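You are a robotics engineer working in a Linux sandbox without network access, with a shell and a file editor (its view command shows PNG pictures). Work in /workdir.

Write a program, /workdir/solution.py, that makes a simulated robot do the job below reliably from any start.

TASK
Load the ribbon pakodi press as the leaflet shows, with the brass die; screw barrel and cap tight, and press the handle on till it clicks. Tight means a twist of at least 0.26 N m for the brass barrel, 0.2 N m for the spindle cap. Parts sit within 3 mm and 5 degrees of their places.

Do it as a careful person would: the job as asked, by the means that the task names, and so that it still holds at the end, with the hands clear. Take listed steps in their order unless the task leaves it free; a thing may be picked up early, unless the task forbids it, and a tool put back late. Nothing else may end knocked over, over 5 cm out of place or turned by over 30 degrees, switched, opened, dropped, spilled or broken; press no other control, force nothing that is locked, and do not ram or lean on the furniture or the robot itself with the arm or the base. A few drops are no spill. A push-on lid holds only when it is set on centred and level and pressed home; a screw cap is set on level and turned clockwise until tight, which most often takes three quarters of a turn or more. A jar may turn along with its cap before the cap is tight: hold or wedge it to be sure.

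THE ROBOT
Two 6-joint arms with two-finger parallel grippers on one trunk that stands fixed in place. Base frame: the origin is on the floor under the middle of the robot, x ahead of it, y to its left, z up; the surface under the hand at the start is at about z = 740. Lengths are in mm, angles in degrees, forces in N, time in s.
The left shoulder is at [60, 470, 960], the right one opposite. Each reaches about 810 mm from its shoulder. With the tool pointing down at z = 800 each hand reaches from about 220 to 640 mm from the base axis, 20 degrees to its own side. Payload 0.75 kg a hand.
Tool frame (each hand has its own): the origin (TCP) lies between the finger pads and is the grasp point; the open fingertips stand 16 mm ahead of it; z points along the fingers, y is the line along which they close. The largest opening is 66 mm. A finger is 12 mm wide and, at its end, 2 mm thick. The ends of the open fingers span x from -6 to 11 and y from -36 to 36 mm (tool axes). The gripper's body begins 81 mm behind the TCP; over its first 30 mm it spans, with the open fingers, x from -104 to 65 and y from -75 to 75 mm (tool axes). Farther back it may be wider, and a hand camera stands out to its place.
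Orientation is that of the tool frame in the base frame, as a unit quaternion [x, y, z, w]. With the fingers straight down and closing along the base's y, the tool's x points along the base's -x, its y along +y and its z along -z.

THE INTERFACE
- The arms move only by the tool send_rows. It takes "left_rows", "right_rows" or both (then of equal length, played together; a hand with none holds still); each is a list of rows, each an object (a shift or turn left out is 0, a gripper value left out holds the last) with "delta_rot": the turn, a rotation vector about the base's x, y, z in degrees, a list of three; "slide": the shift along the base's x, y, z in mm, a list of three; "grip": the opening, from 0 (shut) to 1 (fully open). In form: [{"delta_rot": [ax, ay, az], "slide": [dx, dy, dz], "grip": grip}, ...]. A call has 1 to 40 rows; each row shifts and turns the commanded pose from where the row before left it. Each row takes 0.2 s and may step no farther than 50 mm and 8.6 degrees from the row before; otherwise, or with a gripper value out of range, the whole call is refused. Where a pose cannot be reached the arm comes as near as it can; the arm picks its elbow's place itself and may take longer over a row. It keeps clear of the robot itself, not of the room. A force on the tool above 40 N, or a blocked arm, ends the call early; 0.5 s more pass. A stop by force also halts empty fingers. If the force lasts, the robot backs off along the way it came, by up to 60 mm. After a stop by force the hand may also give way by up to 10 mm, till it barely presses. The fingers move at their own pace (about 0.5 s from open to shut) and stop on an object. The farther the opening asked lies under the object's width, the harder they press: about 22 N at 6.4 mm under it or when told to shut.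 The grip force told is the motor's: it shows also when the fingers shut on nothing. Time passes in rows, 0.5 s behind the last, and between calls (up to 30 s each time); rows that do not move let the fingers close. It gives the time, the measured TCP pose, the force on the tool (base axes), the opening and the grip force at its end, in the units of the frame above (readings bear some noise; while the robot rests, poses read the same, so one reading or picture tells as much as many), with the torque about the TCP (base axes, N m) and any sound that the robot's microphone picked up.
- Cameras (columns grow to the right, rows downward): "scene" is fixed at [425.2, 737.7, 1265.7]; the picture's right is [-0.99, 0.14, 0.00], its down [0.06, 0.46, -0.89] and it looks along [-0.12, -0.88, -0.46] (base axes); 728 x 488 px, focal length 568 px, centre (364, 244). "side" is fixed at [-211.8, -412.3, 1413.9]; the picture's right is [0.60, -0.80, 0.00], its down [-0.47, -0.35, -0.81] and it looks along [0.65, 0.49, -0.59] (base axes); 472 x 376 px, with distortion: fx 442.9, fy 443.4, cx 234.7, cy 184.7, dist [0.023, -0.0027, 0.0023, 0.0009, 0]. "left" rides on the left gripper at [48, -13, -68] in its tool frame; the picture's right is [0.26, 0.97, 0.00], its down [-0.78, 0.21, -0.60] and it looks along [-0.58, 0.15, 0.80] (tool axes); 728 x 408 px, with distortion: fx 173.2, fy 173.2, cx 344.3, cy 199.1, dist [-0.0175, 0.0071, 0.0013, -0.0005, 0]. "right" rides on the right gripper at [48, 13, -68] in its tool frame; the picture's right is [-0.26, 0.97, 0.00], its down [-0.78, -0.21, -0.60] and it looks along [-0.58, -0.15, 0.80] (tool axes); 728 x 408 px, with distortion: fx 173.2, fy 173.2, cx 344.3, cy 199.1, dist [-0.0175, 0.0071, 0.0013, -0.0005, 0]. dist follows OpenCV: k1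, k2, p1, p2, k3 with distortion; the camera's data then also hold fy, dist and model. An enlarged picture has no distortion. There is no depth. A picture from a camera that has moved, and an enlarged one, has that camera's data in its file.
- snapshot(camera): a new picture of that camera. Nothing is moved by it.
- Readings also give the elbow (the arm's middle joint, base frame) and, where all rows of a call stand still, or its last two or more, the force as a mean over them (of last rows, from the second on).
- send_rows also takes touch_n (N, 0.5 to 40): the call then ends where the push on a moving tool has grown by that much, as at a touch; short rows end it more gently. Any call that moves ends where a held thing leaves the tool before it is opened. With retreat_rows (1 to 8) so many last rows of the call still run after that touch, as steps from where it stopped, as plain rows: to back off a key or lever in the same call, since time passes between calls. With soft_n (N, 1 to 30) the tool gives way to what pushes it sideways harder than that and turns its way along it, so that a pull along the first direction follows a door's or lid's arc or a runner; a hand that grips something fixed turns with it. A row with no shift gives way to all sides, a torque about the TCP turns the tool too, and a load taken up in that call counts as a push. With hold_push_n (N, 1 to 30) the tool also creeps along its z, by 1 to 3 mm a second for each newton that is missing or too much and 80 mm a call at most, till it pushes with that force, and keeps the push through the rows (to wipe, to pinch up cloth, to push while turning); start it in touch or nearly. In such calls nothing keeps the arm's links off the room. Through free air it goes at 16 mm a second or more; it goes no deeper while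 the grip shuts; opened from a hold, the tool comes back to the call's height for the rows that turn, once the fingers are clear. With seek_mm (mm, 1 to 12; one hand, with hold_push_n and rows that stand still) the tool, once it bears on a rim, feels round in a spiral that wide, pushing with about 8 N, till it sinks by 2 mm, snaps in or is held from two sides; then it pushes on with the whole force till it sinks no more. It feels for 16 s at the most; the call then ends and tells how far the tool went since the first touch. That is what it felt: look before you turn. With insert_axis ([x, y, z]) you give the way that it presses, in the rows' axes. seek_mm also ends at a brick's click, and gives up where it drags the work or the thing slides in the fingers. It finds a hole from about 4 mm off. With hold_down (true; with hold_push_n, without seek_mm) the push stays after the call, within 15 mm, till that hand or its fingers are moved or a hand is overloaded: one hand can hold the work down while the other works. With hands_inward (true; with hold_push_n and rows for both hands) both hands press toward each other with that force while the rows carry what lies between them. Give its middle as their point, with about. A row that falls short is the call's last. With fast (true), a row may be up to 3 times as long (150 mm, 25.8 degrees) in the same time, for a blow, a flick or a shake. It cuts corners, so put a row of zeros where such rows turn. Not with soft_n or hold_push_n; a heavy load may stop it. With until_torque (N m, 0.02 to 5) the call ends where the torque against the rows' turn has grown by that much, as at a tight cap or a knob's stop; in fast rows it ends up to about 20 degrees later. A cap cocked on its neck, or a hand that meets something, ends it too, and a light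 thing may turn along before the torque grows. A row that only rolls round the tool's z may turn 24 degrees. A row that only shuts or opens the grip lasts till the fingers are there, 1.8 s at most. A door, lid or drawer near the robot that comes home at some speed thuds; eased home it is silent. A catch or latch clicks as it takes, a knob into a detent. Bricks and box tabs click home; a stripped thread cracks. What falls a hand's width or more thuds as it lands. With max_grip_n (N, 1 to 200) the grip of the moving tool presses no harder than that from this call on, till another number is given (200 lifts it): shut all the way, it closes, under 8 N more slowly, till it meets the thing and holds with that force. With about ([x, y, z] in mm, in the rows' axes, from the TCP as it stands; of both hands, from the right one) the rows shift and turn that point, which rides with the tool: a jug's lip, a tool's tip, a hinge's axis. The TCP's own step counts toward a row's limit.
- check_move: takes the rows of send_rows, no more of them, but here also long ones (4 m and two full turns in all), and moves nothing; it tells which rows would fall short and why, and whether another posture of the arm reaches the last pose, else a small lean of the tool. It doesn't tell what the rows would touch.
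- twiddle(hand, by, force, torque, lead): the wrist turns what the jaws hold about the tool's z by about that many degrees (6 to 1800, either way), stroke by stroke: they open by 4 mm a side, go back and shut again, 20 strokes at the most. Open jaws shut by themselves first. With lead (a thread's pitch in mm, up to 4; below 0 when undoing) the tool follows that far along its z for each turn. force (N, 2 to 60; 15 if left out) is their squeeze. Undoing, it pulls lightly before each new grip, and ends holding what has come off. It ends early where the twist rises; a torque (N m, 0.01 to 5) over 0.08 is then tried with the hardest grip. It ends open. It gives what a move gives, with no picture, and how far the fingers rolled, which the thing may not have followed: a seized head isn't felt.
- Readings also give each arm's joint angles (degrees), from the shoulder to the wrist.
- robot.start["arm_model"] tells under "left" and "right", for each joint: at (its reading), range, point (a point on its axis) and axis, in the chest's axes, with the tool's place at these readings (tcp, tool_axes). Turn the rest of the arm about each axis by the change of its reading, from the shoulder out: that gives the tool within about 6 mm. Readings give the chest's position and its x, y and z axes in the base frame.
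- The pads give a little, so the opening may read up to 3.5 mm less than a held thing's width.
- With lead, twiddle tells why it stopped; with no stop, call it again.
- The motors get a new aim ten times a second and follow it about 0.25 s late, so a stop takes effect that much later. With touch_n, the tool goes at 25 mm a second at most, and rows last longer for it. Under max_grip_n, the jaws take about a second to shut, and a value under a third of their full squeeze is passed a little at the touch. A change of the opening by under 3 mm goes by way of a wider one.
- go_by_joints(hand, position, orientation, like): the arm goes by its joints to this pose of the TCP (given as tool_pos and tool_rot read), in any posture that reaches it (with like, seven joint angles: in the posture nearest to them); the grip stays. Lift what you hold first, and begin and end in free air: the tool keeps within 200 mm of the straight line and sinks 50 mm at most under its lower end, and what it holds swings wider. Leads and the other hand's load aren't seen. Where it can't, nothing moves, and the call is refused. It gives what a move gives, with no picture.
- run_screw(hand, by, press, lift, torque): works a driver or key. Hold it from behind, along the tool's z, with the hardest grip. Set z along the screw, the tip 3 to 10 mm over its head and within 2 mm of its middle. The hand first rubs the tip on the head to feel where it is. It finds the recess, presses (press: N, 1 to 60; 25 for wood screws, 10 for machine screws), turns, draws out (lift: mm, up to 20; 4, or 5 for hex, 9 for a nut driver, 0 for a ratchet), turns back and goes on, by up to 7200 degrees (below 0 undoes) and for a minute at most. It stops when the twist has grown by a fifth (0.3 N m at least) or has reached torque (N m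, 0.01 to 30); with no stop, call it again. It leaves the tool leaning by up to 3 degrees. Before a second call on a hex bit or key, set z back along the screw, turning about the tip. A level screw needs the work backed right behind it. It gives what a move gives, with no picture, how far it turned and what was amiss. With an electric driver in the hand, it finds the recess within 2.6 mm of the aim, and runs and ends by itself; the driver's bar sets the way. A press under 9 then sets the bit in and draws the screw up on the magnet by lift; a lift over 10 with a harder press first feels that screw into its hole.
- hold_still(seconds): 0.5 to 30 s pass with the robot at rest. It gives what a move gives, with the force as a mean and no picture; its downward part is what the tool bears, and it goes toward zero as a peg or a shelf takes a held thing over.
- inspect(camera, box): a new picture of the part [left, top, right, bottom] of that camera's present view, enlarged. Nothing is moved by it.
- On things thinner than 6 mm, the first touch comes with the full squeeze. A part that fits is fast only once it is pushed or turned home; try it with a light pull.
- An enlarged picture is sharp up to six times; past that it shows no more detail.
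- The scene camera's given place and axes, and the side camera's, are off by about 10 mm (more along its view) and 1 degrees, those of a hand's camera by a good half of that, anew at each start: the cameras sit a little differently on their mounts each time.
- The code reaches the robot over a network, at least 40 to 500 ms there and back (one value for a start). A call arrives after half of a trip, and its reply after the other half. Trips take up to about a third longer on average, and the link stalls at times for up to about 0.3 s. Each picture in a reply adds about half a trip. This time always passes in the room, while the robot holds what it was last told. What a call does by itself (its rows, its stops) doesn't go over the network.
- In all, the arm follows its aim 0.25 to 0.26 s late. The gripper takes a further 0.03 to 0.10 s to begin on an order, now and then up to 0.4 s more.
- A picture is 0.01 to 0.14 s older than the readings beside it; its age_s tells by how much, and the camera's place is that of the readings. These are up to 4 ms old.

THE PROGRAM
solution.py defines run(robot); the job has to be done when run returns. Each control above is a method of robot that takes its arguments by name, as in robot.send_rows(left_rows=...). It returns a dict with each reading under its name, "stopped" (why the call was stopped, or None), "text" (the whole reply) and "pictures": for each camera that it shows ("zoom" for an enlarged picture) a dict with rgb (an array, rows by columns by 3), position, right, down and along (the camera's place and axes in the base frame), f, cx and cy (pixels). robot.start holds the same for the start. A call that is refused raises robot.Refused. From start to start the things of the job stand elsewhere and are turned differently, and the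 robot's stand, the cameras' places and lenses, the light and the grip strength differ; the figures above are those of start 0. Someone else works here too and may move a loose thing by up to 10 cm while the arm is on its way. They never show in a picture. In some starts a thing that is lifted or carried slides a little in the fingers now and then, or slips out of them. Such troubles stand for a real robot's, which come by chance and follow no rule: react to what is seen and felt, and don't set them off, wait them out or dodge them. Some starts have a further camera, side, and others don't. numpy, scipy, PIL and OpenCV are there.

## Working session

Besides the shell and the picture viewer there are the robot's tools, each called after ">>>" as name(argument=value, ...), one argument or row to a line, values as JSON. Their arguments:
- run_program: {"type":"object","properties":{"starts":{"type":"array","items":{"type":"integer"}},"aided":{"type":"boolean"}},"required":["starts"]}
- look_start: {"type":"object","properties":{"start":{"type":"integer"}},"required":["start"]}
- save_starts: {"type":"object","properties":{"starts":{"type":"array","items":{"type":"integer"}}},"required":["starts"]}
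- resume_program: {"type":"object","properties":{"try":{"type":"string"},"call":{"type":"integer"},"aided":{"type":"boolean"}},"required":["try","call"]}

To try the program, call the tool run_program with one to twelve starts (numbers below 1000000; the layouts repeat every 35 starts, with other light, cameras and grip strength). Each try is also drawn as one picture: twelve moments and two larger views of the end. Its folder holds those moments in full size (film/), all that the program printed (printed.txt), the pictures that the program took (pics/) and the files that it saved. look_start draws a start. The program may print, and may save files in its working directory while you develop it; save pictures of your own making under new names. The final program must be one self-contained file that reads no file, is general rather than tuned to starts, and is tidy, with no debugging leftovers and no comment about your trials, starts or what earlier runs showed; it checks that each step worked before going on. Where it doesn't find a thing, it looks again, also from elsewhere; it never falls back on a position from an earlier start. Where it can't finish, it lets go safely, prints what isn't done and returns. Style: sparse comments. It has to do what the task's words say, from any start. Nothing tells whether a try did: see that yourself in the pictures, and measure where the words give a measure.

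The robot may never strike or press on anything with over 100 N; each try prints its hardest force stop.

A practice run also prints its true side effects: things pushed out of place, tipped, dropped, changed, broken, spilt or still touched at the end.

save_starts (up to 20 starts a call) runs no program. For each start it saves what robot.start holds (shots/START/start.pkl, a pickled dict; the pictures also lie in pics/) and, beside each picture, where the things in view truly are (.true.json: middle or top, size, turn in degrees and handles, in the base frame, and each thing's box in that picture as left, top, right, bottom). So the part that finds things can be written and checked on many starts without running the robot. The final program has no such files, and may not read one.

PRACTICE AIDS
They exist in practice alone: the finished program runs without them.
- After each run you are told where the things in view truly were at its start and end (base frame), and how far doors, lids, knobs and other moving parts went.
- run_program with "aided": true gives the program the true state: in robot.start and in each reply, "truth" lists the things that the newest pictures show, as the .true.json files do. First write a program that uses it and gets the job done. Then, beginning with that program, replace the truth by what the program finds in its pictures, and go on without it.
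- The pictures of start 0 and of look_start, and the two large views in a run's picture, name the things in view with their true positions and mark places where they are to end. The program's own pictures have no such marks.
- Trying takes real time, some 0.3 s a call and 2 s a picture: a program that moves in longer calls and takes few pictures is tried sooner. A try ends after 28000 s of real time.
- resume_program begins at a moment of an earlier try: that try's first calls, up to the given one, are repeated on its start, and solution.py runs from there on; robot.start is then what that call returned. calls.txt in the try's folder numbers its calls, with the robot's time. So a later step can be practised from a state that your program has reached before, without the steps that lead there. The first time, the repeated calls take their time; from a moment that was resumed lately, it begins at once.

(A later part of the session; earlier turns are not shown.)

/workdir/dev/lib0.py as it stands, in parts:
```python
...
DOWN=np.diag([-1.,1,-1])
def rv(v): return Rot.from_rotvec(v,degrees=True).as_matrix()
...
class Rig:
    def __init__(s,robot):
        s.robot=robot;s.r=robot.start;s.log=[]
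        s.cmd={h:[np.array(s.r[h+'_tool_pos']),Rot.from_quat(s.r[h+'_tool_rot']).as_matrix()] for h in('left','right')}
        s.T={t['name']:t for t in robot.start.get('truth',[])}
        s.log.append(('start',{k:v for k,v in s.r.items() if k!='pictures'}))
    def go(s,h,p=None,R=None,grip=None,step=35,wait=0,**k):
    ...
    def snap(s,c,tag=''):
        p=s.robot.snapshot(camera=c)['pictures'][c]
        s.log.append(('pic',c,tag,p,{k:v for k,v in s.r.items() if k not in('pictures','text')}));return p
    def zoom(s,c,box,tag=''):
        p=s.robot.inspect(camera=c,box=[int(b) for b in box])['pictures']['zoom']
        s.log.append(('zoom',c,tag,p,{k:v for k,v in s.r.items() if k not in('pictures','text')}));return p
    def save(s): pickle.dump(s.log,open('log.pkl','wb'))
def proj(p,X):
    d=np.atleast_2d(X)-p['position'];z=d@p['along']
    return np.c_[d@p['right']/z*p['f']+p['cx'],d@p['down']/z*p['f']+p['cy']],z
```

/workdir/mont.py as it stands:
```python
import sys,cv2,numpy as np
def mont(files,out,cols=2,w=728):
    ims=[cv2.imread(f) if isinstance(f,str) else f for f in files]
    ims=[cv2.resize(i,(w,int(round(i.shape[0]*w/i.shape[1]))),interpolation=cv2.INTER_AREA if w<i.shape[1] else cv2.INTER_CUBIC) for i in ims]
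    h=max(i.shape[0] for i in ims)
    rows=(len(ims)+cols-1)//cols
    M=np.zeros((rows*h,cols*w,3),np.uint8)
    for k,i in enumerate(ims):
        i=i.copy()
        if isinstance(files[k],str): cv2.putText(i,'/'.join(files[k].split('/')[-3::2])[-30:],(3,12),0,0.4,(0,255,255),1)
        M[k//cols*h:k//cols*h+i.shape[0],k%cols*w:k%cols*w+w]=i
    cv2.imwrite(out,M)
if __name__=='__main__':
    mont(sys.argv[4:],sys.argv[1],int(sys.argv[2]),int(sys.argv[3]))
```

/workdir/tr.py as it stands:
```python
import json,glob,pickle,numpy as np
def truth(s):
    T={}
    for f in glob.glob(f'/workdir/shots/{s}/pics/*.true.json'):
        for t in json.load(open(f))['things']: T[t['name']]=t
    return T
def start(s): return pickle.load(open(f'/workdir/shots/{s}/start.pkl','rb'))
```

View /tmp/a.png

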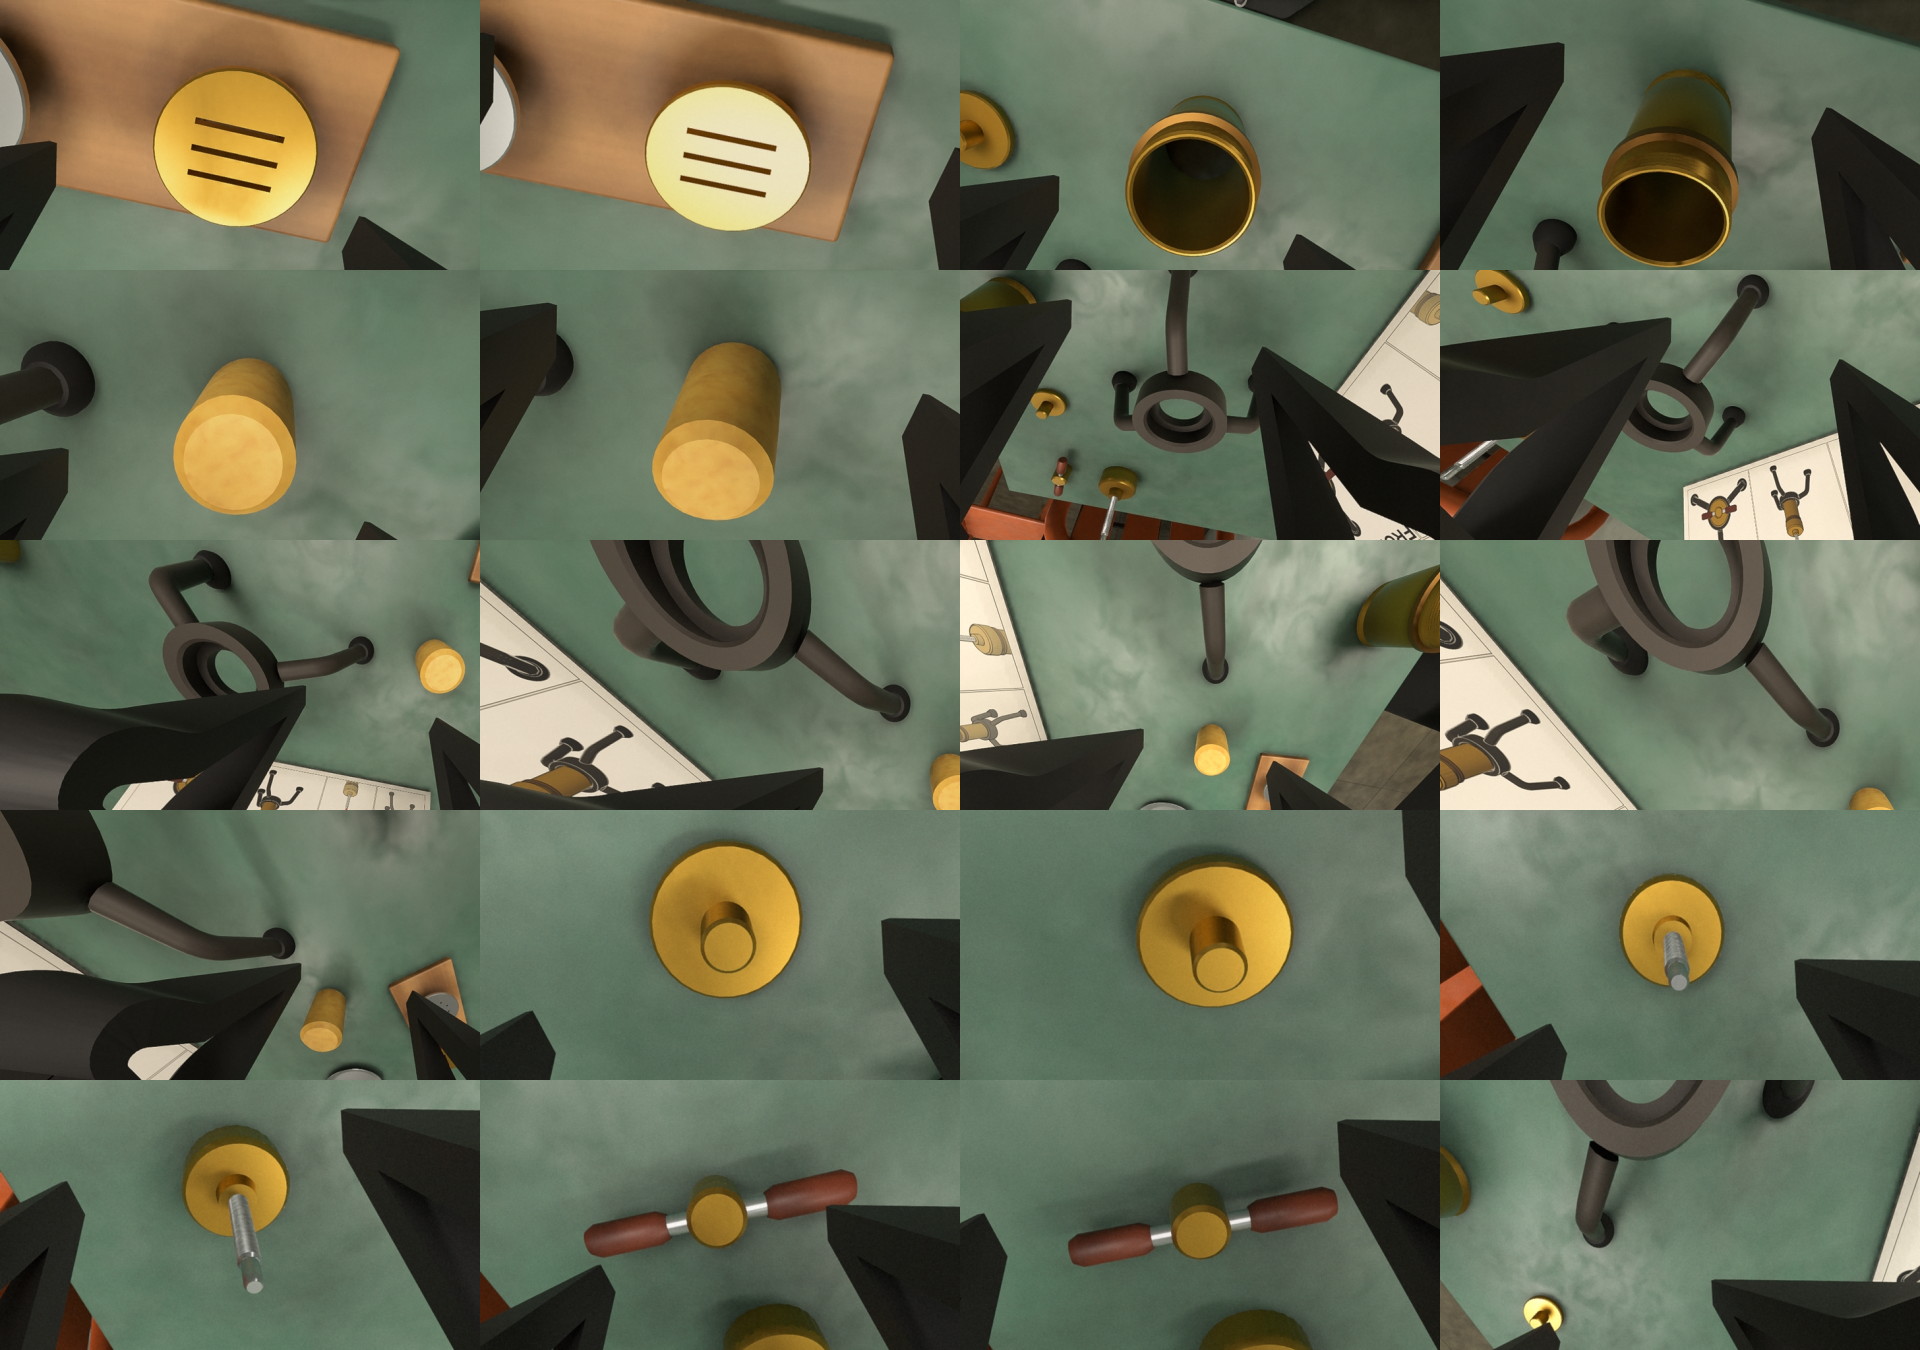

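View /tmp/b.png

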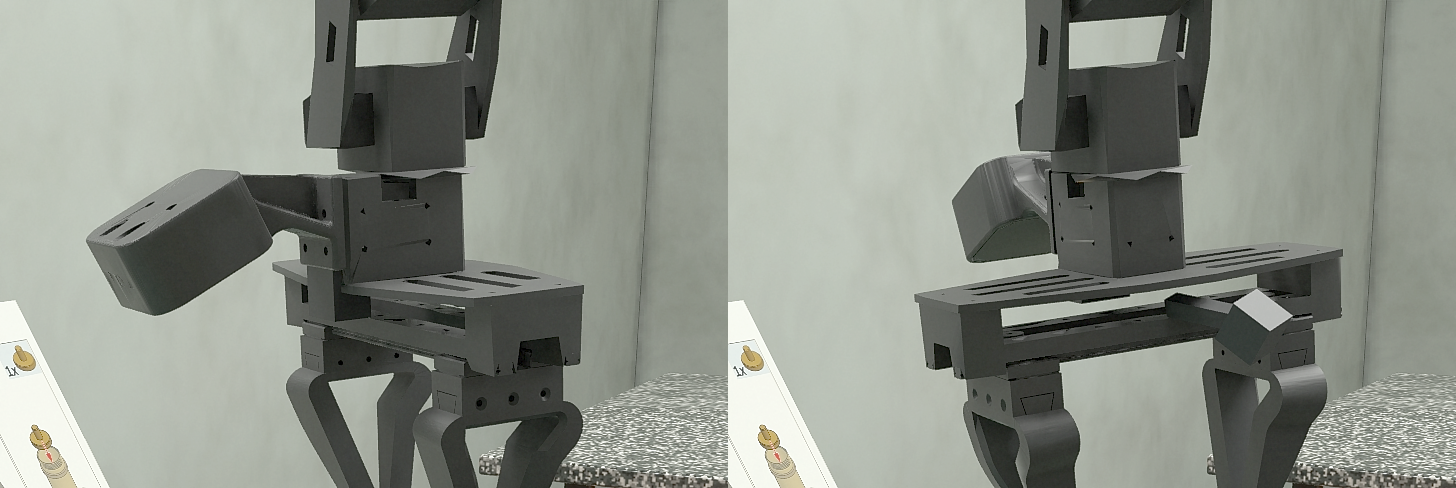

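```bash
cd /workdir; cat > dev/lay.py <<'E'
import sys; sys.path.insert(0,'/workdir')
from tr import *
import cv2
names=['press stand','slotted die','brass barrel','dough roll','brass piston','spindle cap','cross handle']
ims=[]
for s in range(35):
    T=truth(s);o=[]
    im=np.full((200,290,3),255,np.uint8)
    P=lambda p:(int(145-p[1]/4),int(205-p[0]/4))
    for sy in(470,-470):
        cv2.circle(im,P((60,sy)),int(580/4),(200,200,200));cv2.circle(im,P((60,sy)),int(520/4),(255,200,200))
    for n,t in T.items():
        c=np.array(t['centre'][:2]);y=np.radians(t['yaw'])
        if n=='press stand':
            c=c+22*np.array([np.sin(y),-np.cos(y)])
            for k in range(3):
                a=y+np.pi/2+k*2*np.pi/3; cv2.line(im,P(c),P(c+100*np.array([np.cos(a),np.sin(a)])),(0,0,0),4)
            cv2.circle(im,P(c),9,(0,0,0),-1)
        elif n in('die rest','cross handle','leaflet'):
            R=np.array([[np.cos(y),-np.sin(y)],[np.sin(y),np.cos(y)]])
            cv2.polylines(im,[np.array([P(c+R@(np.array(t['size'][:2])*k/2)) for k in([1,1],[1,-1],[-1,-1],[-1,1])])],True,(0,0,200))
        else:
            cv2.circle(im,P(c),int(t['size'][0]/8),(0,140,200),1); cv2.putText(im,{'slotted die':'d','brass barrel':'B','dough roll':'R','brass piston':'p','spindle cap':'C'}.get(n,''),(P(c)[0]-4,P(c)[1]+4),0,0.4,(0,0,0))
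        T[n]['c']=c
    cv2.putText(im,str(s),(3,14),0,0.5,(0,0,0));cv2.rectangle(im,(0,0),(289,199),(0,0,0));ims.append(im)
    if __name__=='__main__': print(s,' | '.join('%3d %3d'%(np.linalg.norm(T[n]['c']-[60,470]),np.linalg.norm(T[n]['c']-[60,-470])) for n in names))
from mont import mont
mont(ims,'/tmp/a.png',7,290)
E
python3 dev/lay.py
cat > solution.py <<'E'
import sys; sys.path.insert(0,'/workdir/dev')
from lib0 import *
def run(robot):
    g=Rig(robot)
    g.go('left',[300,380,1080],DOWN)
    t=g.T['press stand'];y=np.radians(t['yaw']);c=np.array(t['centre'][:2])+22*np.array([np.sin(y),-np.cos(y)])
    h='right'
    def rep(tag):
        r=robot.snapshot(camera='scene')
        print(tag,g.r[h+'_tool_pos'],g.r[h+'_mean force'] if h+'_mean force' in g.r else g.r[h+'_wrist_force'],g.r[h+'_moment'],g.r[h+'_width'],[(x['centre'],x['yaw'],x['tilt']) for x in r['truth'] if x['name']=='press stand'])
    a=y-np.pi/2
    u=np.array([np.cos(a),np.sin(a)])
    R=rv([0,0,t['yaw']])@DOWN
    p=c+30*u
    g.go(h,[*p,920],R,grip=0.5,wait=3);rep('over')
    g.go(h,[*p,880],R,wait=3,step=10);rep('over');g.snap(h)
    g.go(h,[*p,843],R,wait=3,step=5);rep('in');g.snap(h)
    g.go(h,grip=0,wait=3);rep('shut');g.snap(h)
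    for k in range(1,6):
        g.go(h,[*p,843+k*8],R,wait=3,step=3);rep('lift')
    for k in range(1,5):
        g.go(h,[p[0],p[1]+k*22,883],R,wait=3,step=5);rep('carry')
    g.go(h,[p[0],p[1]+88,843],R,wait=3,step=3);rep('down')
    g.go(h,grip=0.4,wait=3);rep('open')
    g.go(h,[p[0],p[1]+88,943],R,wait=3,step=10);rep('up')
E
```

```text
0 673 587 | 331 774 | 558 739 | 470 555 | 668 398 | 805 513 | 832 362
1 573 480 | 285 773 | 581 678 | 290 893 | 762 322 | 745 532 | 835 431
2 714 601 | 347 768 | 491 572 | 569 723 | 850 597 | 654 448 | 864 384
3 537 505 | 250 782 | 483 761 | 438 673 | 776 449 | 791 318 | 643 590
4 692 507 | 473 695 | 604 666 | 384 764 | 1013 378 | 1015 491 | 843 385
5 664 641 | 355 803 | 557 533 | 527 741 | 685 446 | 863 444 | 829 361
6 646 631 | 419 751 | 575 732 | 516 537 | 899 495 | 800 534 | 724 402
7 660 520 | 359 679 | 560 672 | 246 791 | 775 266 | 850 370 | 689 332
8 706 674 | 426 788 | 581 742 | 541 1022 | 958 612 | 860 485 | 778 407
9 557 719 | 328 756 | 533 557 | 507 846 | 480 544 | 761 580 | 646 446
10 698 525 | 322 809 | 510 612 | 307 944 | 552 499 | 872 418 | 795 296
11 659 526 | 379 737 | 639 750 | 593 936 | 963 284 | 837 285 | 904 435
12 688 594 | 397 752 | 579 1044 | 565 720 | 899 622 | 823 488 | 807 367
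13 550 630 | 298 887 | 460 815 | 540 903 | 841 533 | 831 377 | 719 425
14 697 694 | 385 788 | 536 796 | 372 881 | 578 551 | 899 641 | 949 523
15 485 579 | 272 812 | 380 790 | 443 826 | 725 591 | 693 399 | 818 331
16 650 426 | 320 736 | 485 639 | 303 838 | 987 442 | 839 328 | 858 211
17 601 522 | 348 811 | 646 693 | 596 974 | 694 615 | 839 434 | 773 391
18 695 585 | 381 792 | 629 768 | 543 702 | 927 597 | 607 494 | 797 406
19 556 598 | 236 888 | 315 685 | 379 1067 | 726 326 | 429 568 | 632 393
20 571 562 | 341 821 | 715 689 | 374 927 | 586 777 | 722 458 | 931 543
21 675 578 | 357 712 | 557 770 | 482 816 | 629 412 | 792 352 | 793 461
22 574 797 | 385 960 | 600 583 | 561 921 | 792 541 | 844 619 | 668 537
23 630 614 | 381 703 | 557 906 | 553 553 | 626 466 | 828 479 | 893 342
24 427 611 | 228 926 | 458 791 | 415 1011 | 712 511 | 565 647 | 701 340
25 677 504 | 395 682 | 550 705 | 403 870 | 813 274 | 563 464 | 942 331
26 708 575 | 445 632 | 371 863 | 601 442 | 891 477 | 925 276 | 821 389
27 544 638 | 315 907 | 609 765 | 535 864 | 814 568 | 701 684 | 668 461
28 534 731 | 282 914 | 363 711 | 487 1050 | 465 622 | 638 563 | 799 628
29 672 638 | 352 844 | 523 739 | 409 657 | 670 440 | 813 574 | 808 439
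30 729 512 | 451 662 | 318 847 | 511 946 | 821 329 | 682 392 | 971 400
31 716 607 | 405 765 | 604 493 | 380 915 | 902 364 | 778 405 | 893 552
32 545 595 | 338 809 | 564 789 | 556 866 | 859 379 | 712 439 | 935 379
33 670 632 | 344 881 | 454 661 | 568 844 | 827 448 | 850 577 | 762 379
34 755 671 | 395 873 | 596 760 | 507 1010 | 661 458 | 522 640 | 795 388
```

View /tmp/a.png

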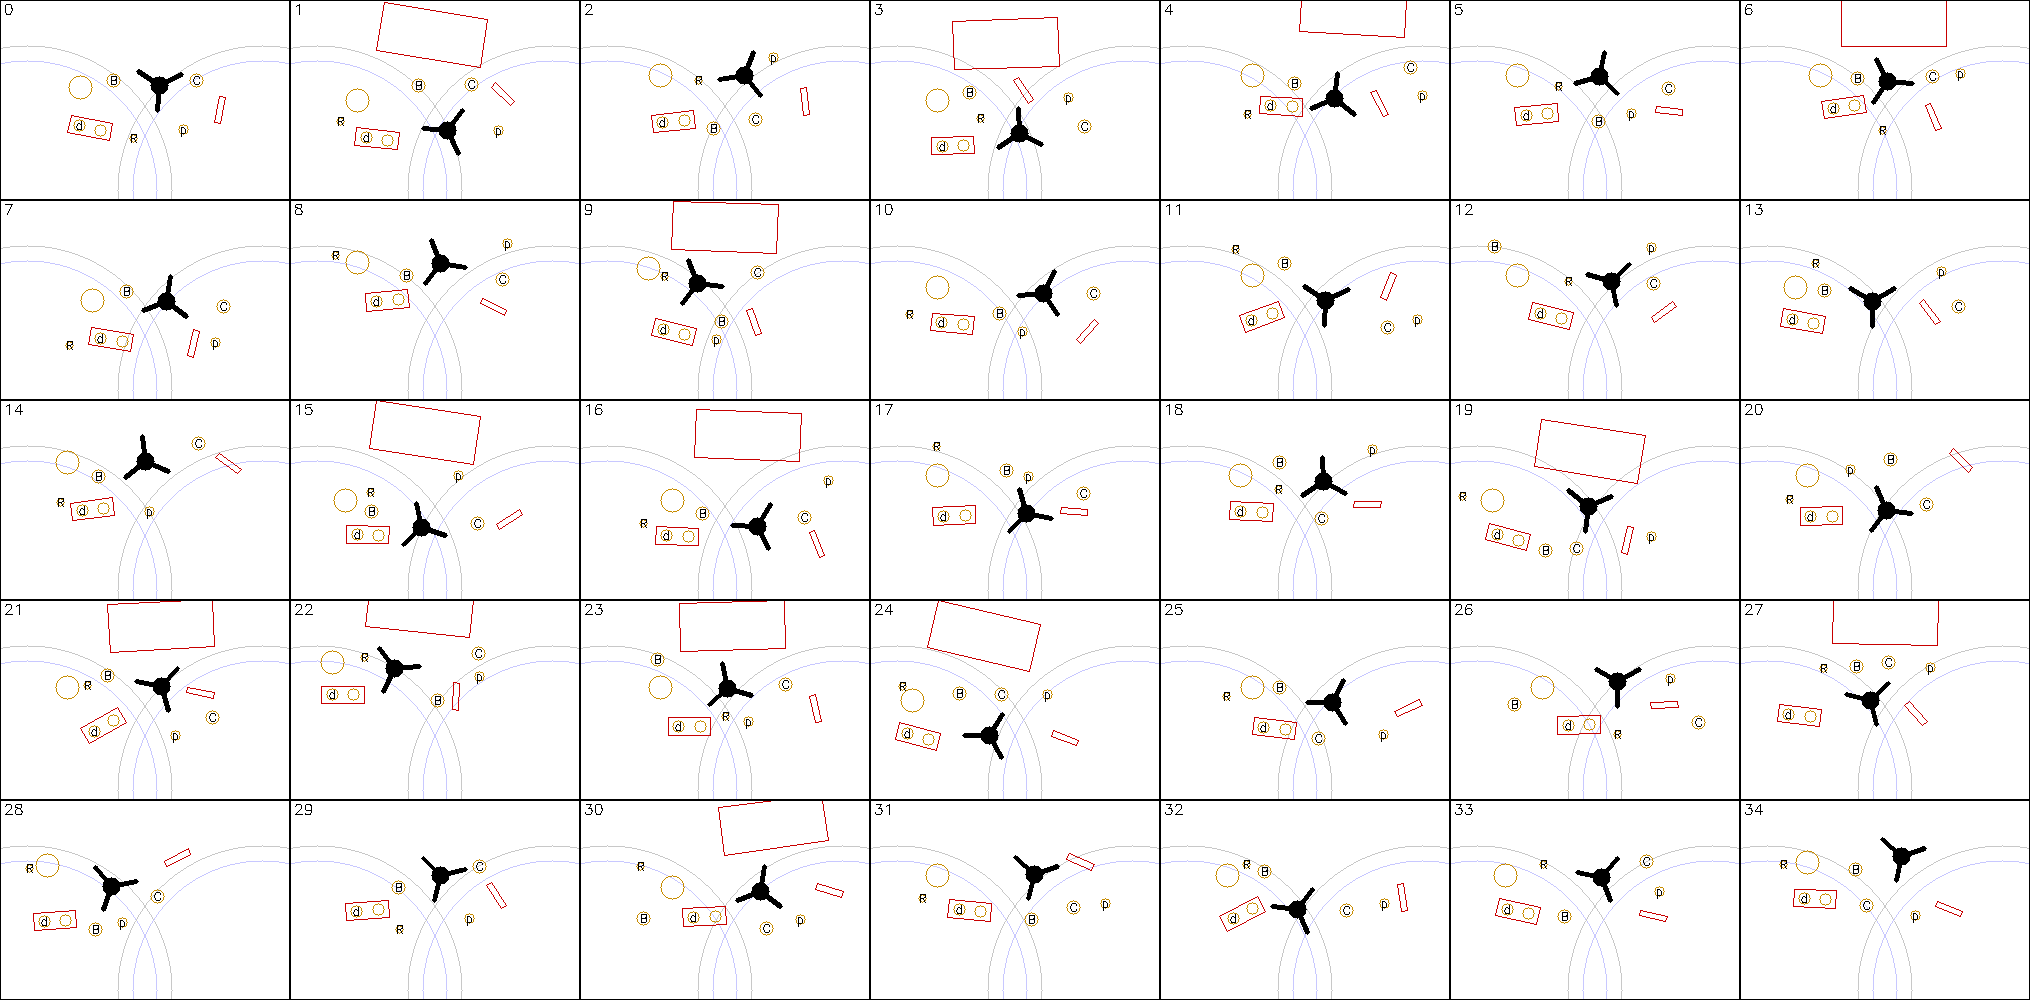

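>>> run_program(
  starts=[1],
  aided=true,
)

```text
start 1: the program ran to its end; ended at 38 s after 36 calls; force stops 0; side effects: none; picture: runs/006_start1/film.png
truly, at the start (base frame, mm): press stand middle [299.0, -30.0, 791.0], turned -6.0 degrees; slotted die middle [269.0, 275.0, 768.0], turned -96.0 degrees; dough roll middle [336.0, 380.0, 773.0], turned 0.0 degrees; brass piston middle [300.0, -254.0, 753.0], turned -122.0 degrees; brass barrel middle [477.0, 65.0, 785.0], turned -121.0 degrees; spindle cap middle [482.0, -145.0, 792.0], turned 38.0 degrees; cross handle middle [443.0, -272.0, 753.0], turned -134.0 degrees; sev die middle [260.0, 189.0, 768.0], turned -96.0 degrees; die rest middle [265.0, 232.0, 753.0], turned -96.0 degrees; steel saucer middle [420.0, 310.0, 746.0], turned -90.0 degrees; leaflet middle [680.0, 11.0, 873.0], turned -99.0 degrees
truly, at the end (base frame, mm): press stand middle [292.0, -1.0, 791.0], turned 0.0 degrees; slotted die middle [269.0, 275.0, 768.0], turned -96.0 degrees; dough roll middle [336.0, 380.0, 773.0], turned 0.0 degrees; brass piston middle [300.0, -254.0, 753.0], turned -122.0 degrees; brass barrel middle [477.0, 65.0, 785.0], turned -121.0 degrees; spindle cap middle [482.0, -145.0, 792.0], turned 38.0 degrees; cross handle middle [443.0, -272.0, 753.0], turned -134.0 degrees; sev die middle [260.0, 189.0, 768.0], turned -96.0 degrees; die rest middle [265.0, 232.0, 753.0], turned -96.0 degrees; steel saucer middle [420.0, 310.0, 746.0], turned -90.0 degrees; leaflet middle [680.0, 11.0, 873.0], turned -99.0 degrees
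over [291.1, -82.4, 925.5] [0.37, 1.0, 2.01] [-0.09, 0.14, -0.02] 33.1 [([299.0, -30.0, 791.0], -6.0, 0)]
over [291.6, -82.0, 885.6] [0.3, 0.94, 2.29] [-0.12, 0.09, 0.04] 33.1 [([299.0, -30.0, 791.0], -6.0, 0)]
in [291.8, -82.5, 847.8] [0.45, 1.37, 2.08] [-0.11, 0.1, 0.01] 33.1 [([299.0, -30.0, 791.0], -6.0, 0)]
shut [292.5, -81.9, 847.0] [0.93, 3.05, 4.41] [-0.15, 0.03, -0.26] 11.0 [([295.0, -33.0, 791.0], -3.0, 0)]
lift [291.9, -84.9, 847.1] [1.37, 3.06, -4.28] [-0.03, -0.2, -0.13] 10.7 [([292.0, -36.0, 791.0], -1.0, 0)]
lift [290.0, -89.3, 847.2] [0.13, 0.17, -9.16] [0.13, -0.21, -0.06] 10.7 [([289.0, -40.0, 791.0], 0.0, 0)]
lift [288.5, -91.4, 849.3] [0.81, 1.62, -11.85] [0.1, -0.18, -0.04] 10.7 [([287.0, -43.0, 792.0], 0.0, 1)]
lift [288.0, -92.2, 853.4] [0.84, 1.41, -13.83] [-0.04, -0.12, 0.0] 10.7 [([285.0, -46.0, 795.0], 0.0, 3)]
lift [287.7, -92.6, 860.4] [0.98, 1.76, -13.99] [-0.11, -0.13, -0.02] 11.0 [([284.0, -49.0, 799.0], 1.0, 6)]
carry [294.5, -70.0, 878.8] [-3.51, -8.87, -5.49] [-0.01, -0.05, 0.0] 10.4 [([290.0, -34.0, 808.0], 6.0, 13)]
stopped stopped in row 6 (right hand): the held thing left the tool; the commanded pose is now the measured one
carry [292.9, -50.4, 879.8] [3.7, 6.0, -0.2] [-0.11, 0.03, 0.02] 0.0 [([289.0, -12.0, 791.0], 3.0, 0)]
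carry [295.7, -31.3, 885.4] [-3.6, -7.0, -0.33] [0.12, -0.08, 0.04] 0.0 [([289.0, -12.0, 791.0], 3.0, 0)]
carry [294.8, -9.5, 884.7] [-3.83, -7.62, -0.35] [0.12, -0.1, 0.03] 0.0 [([289.0, -12.0, 791.0], 3.0, 0)]
down [296.1, -6.4, 853.4] [0.25, -1.24, 10.05] [-0.14, 0.25, 0.02] 0.0 [([289.0, -12.0, 791.0], 3.0, 0)]
open [299.1, -9.4, 850.8] [-0.51, -3.83, 9.38] [-0.08, -0.02, 0.0] 24.9 [([292.0, -1.0, 791.0], 0.0, 0)]
up [295.1, -8.3, 928.3] [0.65, 0.91, -3.65] [0.16, -0.08, 0.03] 26.1 [([292.0, -1.0, 791.0], 0.0, 0)]
```

```bash
mkdir -p /workdir/src; cd /workdir; cat > src/10_base.py <<'E'
"""Loads the ribbon pakodi press: die, barrel, dough, piston, spindle cap, handle.

The parts are found by fitting their known shapes to the hand cameras' pictures, and every
grasp and insertion is steered by such fits. Lengths are in mm, angles in degrees.
"""
import cv2
import numpy as np
from scipy.spatial import ConvexHull
from scipy.spatial.transform import Rotation

X, Y, Z = np.eye(3)
HANDS = ("left", "right")


class Trouble(Exception):
    """A step did not work out."""


# ---------------------------------------------------------------- geometry

def norm(v):
    return np.linalg.norm(v, axis=-1)


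def unit(v):
    v = np.asarray(v, float)
    return v / np.maximum(norm(v), 1e-9)[..., None]


def rot(vector):
    return Rotation.from_rotvec(vector, degrees=True).as_matrix()


def rotvec(matrix):
    return Rotation.from_matrix(matrix[..., :3, :3]).as_rotvec(degrees=True)


def pose(position=(0, 0, 0), rotation=np.eye(3)):
    frame = np.eye(4)
    frame[:3, :3], frame[:3, 3] = rotation, position
    return frame


def inv(frame):
    return np.linalg.inv(frame)


def apply(frame, points):
    return points @ frame[:3, :3].T + frame[:3, 3]


def shifted(frame, shift):
    return pose(shift) @ frame


def turned(frame, vector, about):
    rotation = rot(vector)
    return pose(about - rotation @ about, rotation) @ frame


def swing(a, b):
    """The shortest turn that takes direction a to direction b."""
    cross = np.cross(a, b)
    return unit(cross) * np.degrees(np.arctan2(norm(cross), np.dot(a, b)))


def heading(v):
    return np.degrees(np.arctan2(v[1], v[0]))


def wrap(angle, period=360.0):
    return (angle + period / 2) % period - period / 2


E
cat > src/20_shape.py <<'E'
# ---------------------------------------------------------------- shapes

class Lathed:
    """A solid of turned pieces, each (origin, axis, profile of (radius, height) points)."""

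    def __init__(self, *pieces, spacing=2.5):
        self.pieces = []
        points, tangents = [], []
        for origin, axis, profile, *smooth in pieces:
            frame = pose(origin, rot(swing(Z, unit(axis))))
            profile = np.array(profile, float)
            self.pieces.append((frame, profile))
            for r, z in () if smooth else np.unique(profile[profile[:, 0] > 0], axis=0):
                a = np.linspace(0, 2 * np.pi, 4 * int(1.6 * r / spacing + 3), endpoint=False)
                points.append(apply(frame, np.c_[r * np.cos(a), r * np.sin(a), z + 0 * a]))
                tangents.append(np.c_[-np.sin(a), np.cos(a), 0 * a] @ frame[:3, :3].T)
        self.spacing = spacing
        self.points, self.tangents = np.vstack(points), np.vstack(tangents)

    def edges(self, eye):
        """Points and directions of the creases and outlines that show from eye."""
        points, tangents = [self.points], [self.tangents]
        for frame, profile in self.pieces:
            e = (eye - frame[:3, 3]) @ frame[:3, :3]
            for (r0, z0), (r1, z1) in zip(profile, profile[1:]):
                count = int(abs(z1 - z0) / self.spacing * 1.5)
                if count < 1:
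                    continue
                cosine = (r0 + (r1 - r0) * (e[2] - z0) / (z1 - z0)) / max(norm(e[:2]), 1e-6)
                for side in (-1, 1) if abs(cosine) < 1 else ():
                    a = np.arctan2(e[1], e[0]) + side * np.arccos(cosine)
                    ends = apply(frame, np.array([[r * np.cos(a), r * np.sin(a), z] for r, z in ((r0, z0), (r1, z1))]))
                    points.append(ends[0] + np.outer((np.arange(count) + 0.5) / count, ends[1] - ends[0]))
                    tangents.append(np.tile(unit(ends[1] - ends[0]), (count, 1)))
        points, tangents = np.vstack(points), np.vstack(tangents)
        shown = ~self.hides(eye, points)
        return points[shown], tangents[shown]

    def hides(self, eye, points):
        """Which of the points lie behind this solid, seen from eye."""
        hidden = np.zeros(len(points), bool)
        last = 1 - 0.3 / norm(points - eye)[:, None]
        for frame, profile in self.pieces:
            e = (eye - frame[:3, 3]) @ frame[:3, :3]
            d = (points - eye) @ frame[:3, :3]
            (r0, z0), (dr, dz) = profile[:-1].T, np.diff(profile, axis=0).T
            dz = np.where(dz == 0, 1e-3, dz)
            r_eye, r_rate = r0 + dr / dz * (e[2] - z0), dr / dz * d[:, 2:]
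            a = (d[:, :2] ** 2).sum(1)[:, None] - r_rate ** 2
            b = (d[:, :2] @ e[:2])[:, None] - r_eye * r_rate
            square = b * b - a * (e[:2] @ e[:2] - r_eye ** 2)
            root = np.sqrt(np.abs(square))
            for t in ((-b - root) / (a + 1e-12), (-b + root) / (a + 1e-12)):
                along = (e[2] + t * d[:, 2:] - z0) / dz
                hidden |= ((square > 0) & (t > 0) & (t < last) & (along >= 0) & (along <= 1)).any(1)
        return hidden


E
cat > src/30_view.py <<'E'
# ---------------------------------------------------------------- pictures

class View:
    """A picture, with its camera's frame (x right, y down, z ahead)."""

    def __init__(self, picture, frame):
        self.rgb, self.frame = np.asarray(picture["rgb"]), frame
        self.eye = frame[:3, 3]
        self.f = np.array([picture["f"], picture.get("fy", picture["f"])])
        self.centre = np.array([picture["cx"], picture["cy"]]) - 0.5
        self.dist = picture.get("dist")
        self.size = np.array(self.rgb.shape[1::-1])
        self.levels = {}

    def project(self, points):
        c = (points - self.eye) @ self.frame[:3, :3]
        xy = c[..., :2] / np.maximum(c[..., 2:], 1.0)
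        if self.dist is not None:
            k1, k2, p1, p2, k3 = self.dist
            x, y = np.moveaxis(np.clip(xy, -4, 4), -1, 0)
            r2 = x * x + y * y
            gain = 1 + r2 * (k1 + r2 * (k2 + r2 * k3))
            xy = np.stack([x * gain + 2 * p1 * x * y + p2 * (r2 + 2 * x * x),
                           y * gain + 2 * p2 * x * y + p1 * (r2 + 2 * y * y)], -1)
        return xy * self.f + self.centre

    def inside(self, pixels, margin=3):
        return ((pixels > margin) & (pixels < self.size - 1 - margin)).all(-1)

    def level(self, step):
        """The smoothed picture at 1/step of its size, its slopes, and the grain of these."""
        if step not in self.levels:
            image = self.rgb.astype(np.float32)
            if step > 1:
                image = cv2.resize(image, None, fx=1 / step, fy=1 / step, interpolation=cv2.INTER_AREA)
            image = cv2.GaussianBlur(image, (0, 0), 0.8)
            gx, gy = (cv2.Sobel(image, -1, i, 1 - i, scale=1 / 8) for i in (1, 0))
            self.levels[step] = image, gx, gy, np.median(norm(gx[::4, ::4]))
        return self.levels[step]

    def crossings(self, pixels, normals, reach, step=1, keep=6):
        """Offsets and weights of the picture's edges along each normal."""
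        image, gx, gy, grain = self.level(step)
        s = np.arange(-reach - 1, reach + 2)
        at = ((pixels[:, None] + 0.5) / step - 0.5 + s[:, None] * normals[:, None]).astype(np.float32)
        light, gx, gy = (cv2.remap(m, at, None, cv2.INTER_LINEAR, borderMode=cv2.BORDER_REPLICATE)
                         for m in (image, gx, gy))
        nx, ny = normals.T.astype(np.float32)[:, :, None, None]
        across, along = norm(gx * nx + gy * ny), norm(gy * nx - gx * ny)[:, 1:-1]
        before, peak, after = across[:, :-2], across[:, 1:-1], across[:, 2:]
        clear = np.maximum(peak - 2.0 * along - grain, 0) / (0.4 + grain + 0.012 * light[:, 1:-1].mean(-1))
        weight = np.where((peak > before) & (peak >= after), clear / (1 + clear), 0)
        offset = s[1:-1] + np.clip(0.5 * (after - before) / np.maximum(2 * peak - before - after, 1e-6), -0.5, 0.5)
        best = np.argsort(-weight, axis=1)[:, :keep]
        return step * np.take_along_axis(offset, best, 1), np.take_along_axis(weight, best, 1)


def outline(view, shape, frame, screens=()):
    """The shape's edge points that show in the view: their places, pixels and normals."""
    points, tangents = shape.edges(apply(inv(frame), view.eye))
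    points, tangents = apply(frame, points), tangents @ frame[:3, :3].T
    shown = view.inside(view.project(points))
    for screen, place in screens:
        back = inv(place)
        shown[shown] = ~screen.hides(apply(back, view.eye), apply(back, points[shown]))
    points, tangents = points[shown], tangents[shown]
    pixels = view.project(points)
    run = unit(view.project(points + 0.05 * tangents) - pixels)
    return points, pixels, run[:, ::-1] * (-1, 1)


E
cat > dev/shapefit.py <<'E'
import sys,pickle,json,glob
sys.path.insert(0,'/workdir')
for f in ('10_base','20_shape','30_view'): exec(open(f'/workdir/src/{f}.py').read())
from mont import mont
from tr import truth
np.set_printoptions(suppress=True,linewidth=200,precision=2)
def camframe(p):
    u,_,vt=np.linalg.svd(np.column_stack([p['right'],p['down'],p['along']]))
    return pose(p['position'],u@vt)
def loadpng(f):
    p=json.load(open(f[:-4]+'.json'));p['rgb']=cv2.imread(f)[...,::-1].copy();return p
def tframe(t):
    y=t['yaw'];c=np.array([*t['centre'][:2],t['foot_top_z'][0]])
    F=pose(c,rot(Z*y))
    return F@pose([0,-22,0],rot(Z*90)) if t['name']=='press stand' else F
def draw(view,items,scale=1,gamma=0.7,crop=False):
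    im=(255*(view.rgb[...,::-1]/255.)**gamma).astype('uint8')
    im=cv2.resize(im,None,fx=scale,fy=scale,interpolation=cv2.INTER_CUBIC);A=[]
    for k,it in enumerate(items):
        _,px,_=outline(view,*it);A.append(px)
        for u in (px+.5)*scale-.5: cv2.circle(im,tuple(int(x*16) for x in u),14,[(255,0,255),(255,255,0),(0,0,255)][k%3],-1,cv2.LINE_AA,4)
    if crop:
        A=np.vstack(A)*scale;c=(A.min(0)+A.max(0))/2;r=int((A.max(0)-A.min(0)).max()*0.56)
        im=cv2.getRectSubPix(im,(2*r,2*r),tuple(c))
    return im
E
cat > solution.py <<'E'
import sys; sys.path.insert(0,'/workdir/dev')
from lib0 import *
def run(robot):
    g=Rig(robot)
    rng=np.random.default_rng(0)
    park={'left':[300,380,1080],'right':[300,-380,1080]}
    for h in park: g.go(h,park[h],DOWN)
    for h,names in (('left',['slotted die','brass barrel','dough roll','press stand']),('right',['brass piston','spindle cap','cross handle','press stand'])):
        sh=np.array([60,470 if h=='left' else -470])
        g.go(h,[450,500 if h=='left' else -250,950],DOWN)
        for gr in (0.1,0.5,1):
            g.go(h,grip=gr); g.snap(h,'finger'); g.zoom(h,[344-120,190-67,344+120,190+67],'finger')
        for n in names:
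            t=g.T[n];c=np.array(t['centre']);top=t['foot_top_z'][1]
            if n=='press stand': y=np.radians(t['yaw']);c[:2]+=22*np.array([np.sin(y),-np.cos(y)])
            az=np.degrees(np.arctan2(*(c[:2]-sh)[::-1]))
            views=[(0,25,30),(20,42,25)] if n!='press stand' else [(y,42,30) for y in (-45,-22,0,22,45)]+[(0,55,40),(0,30,100)]
            for k,(yaw,th,dz) in enumerate(views):
                R=rv([0,0,az+yaw])@rv([0,-th,0])@DOWN
                if k==0: g.go(h,[c[0],c[1],960],R)
                g.go(h,[c[0],c[1],max(top+dz,850)],R,wait=2)
                p=g.snap(h,n)
                uv,z=proj(p,c+[0,0,20*(n=='press stand')]); r=(np.linalg.norm(t['size'])*0.45+8)/z[0]*173*(0.8 if n=='press stand' else 1)
                u,v=uv[0]
                g.zoom(h,[max(0,u-r),max(0,v-r),min(727,u+r),min(407,max(v+r,30))],n)
                if n=='spindle cap':
                    (u,v),=proj(p,[c[0],c[1],top-6])[0];g.zoom(h,[u-30,v-30,u+30,v+30],'tip')
            if n=='press stand':
                for i in range(25):
                    g.go(h,np.array([c[0],c[1],920])+rng.normal(0,5,3),rv(rng.normal(0,1,3))@rv([0,0,az])@rv([0,-42,0])@DOWN,wait=3)
                    if i<8:g.zoom(h,[194,0,494,170],'jitter')
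            g.go(h,[c[0],c[1],960])
        g.go(h,park[h],DOWN)
    p=robot.start['pictures']['scene']
    for n in ['slotted die','brass barrel','dough roll','press stand','brass piston','spindle cap','cross handle']:
        t=g.T[n];uv,z=proj(p,t['centre']);u,v=uv[0];r=(np.linalg.norm(t['size'])*0.4+15)/z[0]*p['f']
        g.zoom('scene',[max(0,u-r),max(0,v-r),min(727,u+r),min(487,v+r)],n)
    g.save()
E
```

```text
(no output)
```

>>> run_program(
  starts=[13,32,27,41],
  aided=true,
)

```text
start 13: the program ran to its end; ended at 156 s after 193 calls; force stops 0; side effects: none; picture: runs/007_start13/film.png
truly, at the start (base frame, mm): press stand middle [427.0, 31.0, 791.0], turned -150.0 degrees; slotted die middle [342.0, 371.0, 768.0], turned -100.0 degrees; dough roll middle [566.0, 279.0, 773.0], turned -152.0 degrees; brass piston middle [534.0, -225.0, 753.0], turned -88.0 degrees; brass barrel middle [460.0, 241.0, 785.0], turned 30.0 degrees; spindle cap middle [393.0, -292.0, 792.0], turned -117.0 degrees; cross handle middle [371.0, -179.0, 753.0], turned -142.0 degrees; sev die middle [328.0, 286.0, 768.0], turned -100.0 degrees; die rest middle [335.0, 328.0, 753.0], turned -100.0 degrees; steel saucer middle [470.0, 360.0, 746.0], turned -90.0 degrees
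truly, at the end (base frame, mm): press stand middle [427.0, 32.0, 791.0], turned -150.0 degrees; slotted die middle [342.0, 371.0, 768.0], turned -100.0 degrees; dough roll middle [566.0, 279.0, 773.0], turned -152.0 degrees; brass piston middle [534.0, -225.0, 753.0], turned -88.0 degrees; brass barrel middle [481.0, 174.0, 785.0], turned 30.0 degrees; spindle cap middle [393.0, -292.0, 792.0], turned -117.0 degrees; cross handle middle [371.0, -179.0, 753.0], turned -142.0 degrees; leaflet middle [731.0, 133.0, 873.0], turned -94.0 degrees; sev die middle [328.0, 286.0, 768.0], turned -100.0 degrees; steel saucer middle [470.0, 360.0, 746.0], turned -90.0 degrees; die rest middle [335.0, 328.0, 753.0], turned -100.0 degrees
stopped stopped in row 7 (left hand): the arm was blocked (hand on the other arm); the commanded pose is now the measured one

start 32: the program ran to its end; ended at 176 s after 193 calls; force stops 0; side effects: none; picture: runs/007_start32/film.png
truly, at the start (base frame, mm): press stand middle [363.0, 21.0, 791.0], turned 114.0 degrees; slotted die middle [345.0, 288.0, 768.0], turned -62.0 degrees; dough roll middle [564.0, 235.0, 773.0], turned -178.0 degrees; brass piston middle [407.0, -316.0, 753.0], turned 146.0 degrees; brass barrel middle [533.0, 162.0, 785.0], turned -14.0 degrees; spindle cap middle [379.0, -167.0, 792.0], turned -174.0 degrees; cross handle middle [431.0, -389.0, 753.0], turned -171.0 degrees; sev die middle [386.0, 212.0, 768.0], turned -62.0 degrees; die rest middle [365.0, 250.0, 753.0], turned -62.0 degrees; steel saucer middle [520.0, 310.0, 746.0], turned -90.0 degrees
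truly, at the end (base frame, mm): press stand middle [363.0, 21.0, 791.0], turned 114.0 degrees; slotted die middle [345.0, 288.0, 768.0], turned -62.0 degrees; dough roll middle [564.0, 235.0, 773.0], turned -178.0 degrees; brass piston middle [407.0, -316.0, 753.0], turned 146.0 degrees; brass barrel middle [535.0, 161.0, 785.0], turned -8.0 degrees; spindle cap middle [379.0, -167.0, 792.0], turned -174.0 degrees; cross handle middle [431.0, -389.0, 753.0], turned -171.0 degrees; sev die middle [386.0, 212.0, 768.0], turned -62.0 degrees; die rest middle [365.0, 250.0, 753.0], turned -62.0 degrees; steel saucer middle [520.0, 310.0, 746.0], turned -90.0 degrees; leaflet middle [727.0, 101.0, 873.0], turned -99.0 degrees

start 27: the program ran to its end; ended at 163 s after 193 calls; force stops 0; side effects: none; picture: runs/007_start27/film.png
truly, at the start (base frame, mm): press stand middle [396.0, 53.0, 791.0], turned 105.0 degrees; slotted die middle [364.0, 385.0, 768.0], turned -97.0 degrees; dough roll middle [546.0, 245.0, 773.0], turned 57.0 degrees; brass piston middle [549.0, -181.0, 753.0], turned -106.0 degrees; brass barrel middle [555.0, 114.0, 785.0], turned -170.0 degrees; spindle cap middle [569.0, -12.0, 792.0], turned -135.0 degrees; cross handle middle [366.0, -124.0, 753.0], turned 42.0 degrees; sev die middle [353.0, 299.0, 768.0], turned -97.0 degrees; die rest middle [358.0, 342.0, 753.0], turned -97.0 degrees; leaflet middle [738.0, -1.0, 873.0], turned -91.0 degrees
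truly, at the end (base frame, mm): press stand middle [396.0, 53.0, 791.0], turned 105.0 degrees; slotted die middle [364.0, 385.0, 768.0], turned -97.0 degrees; dough roll middle [546.0, 245.0, 773.0], turned 57.0 degrees; brass piston middle [549.0, -181.0, 753.0], turned -106.0 degrees; brass barrel middle [558.0, 114.0, 785.0], turned -164.0 degrees; spindle cap middle [569.0, -12.0, 792.0], turned -135.0 degrees; cross handle middle [366.0, -124.0, 753.0], turned 42.0 degrees; sev die middle [353.0, 299.0, 768.0], turned -97.0 degrees; die rest middle [358.0, 342.0, 753.0], turned -97.0 degrees; leaflet middle [738.0, -1.0, 873.0], turned -91.0 degrees; steel saucer middle [520.0, 410.0, 746.0], turned -90.0 degrees

start 41: the program ran to its end; ended at 176 s after 193 calls; force stops 0; side effects: none; picture: runs/007_start41/film.png
truly, at the start (base frame, mm): press stand middle [492.0, -32.0, 791.0], turned 177.0 degrees; slotted die middle [387.0, 207.0, 768.0], turned -82.0 degrees; dough roll middle [298.0, 12.0, 773.0], turned 20.0 degrees; brass piston middle [525.0, -300.0, 753.0], turned -95.0 degrees; brass barrel middle [508.0, 109.0, 785.0], turned 93.0 degrees; spindle cap middle [515.0, -189.0, 792.0], turned 99.0 degrees; cross handle middle [352.0, -193.0, 753.0], turned -158.0 degrees; sev die middle [399.0, 121.0, 768.0], turned -82.0 degrees; die rest middle [393.0, 164.0, 753.0], turned -82.0 degrees; steel saucer middle [520.0, 260.0, 746.0], turned -90.0 degrees
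truly, at the end (base frame, mm): press stand middle [492.0, -31.0, 791.0], turned 177.0 degrees; slotted die middle [387.0, 207.0, 768.0], turned -82.0 degrees; dough roll middle [298.0, 12.0, 773.0], turned 20.0 degrees; brass piston middle [525.0, -300.0, 753.0], turned -95.0 degrees; brass barrel middle [508.0, 109.0, 785.0], turned 93.0 degrees; spindle cap middle [515.0, -189.0, 792.0], turned 99.0 degrees; cross handle middle [352.0, -193.0, 753.0], turned -158.0 degrees; die rest middle [393.0, 164.0, 753.0], turned -82.0 degrees; sev die middle [399.0, 121.0, 768.0], turned -82.0 degrees; steel saucer middle [520.0, 260.0, 746.0], turned -90.0 degrees
```

```bash
cd /workdir; python3 -c "
import pickle,cv2
from mont import mont
L=pickle.load(open('runs/007_start32/log.pkl','rb'))
Z=[e for e in L if e[0]=='zoom' and e[1]!='scene']
I=[e[3]['rgb'][...,::-1].copy() for e in Z if e[2] in('press stand',)][::2]+[e[3]['rgb'][...,::-1].copy() for e in Z if e[2] in('tip',)]
mont(I,'/tmp/a.png',3,600)
"
```

```text
(no output)
```

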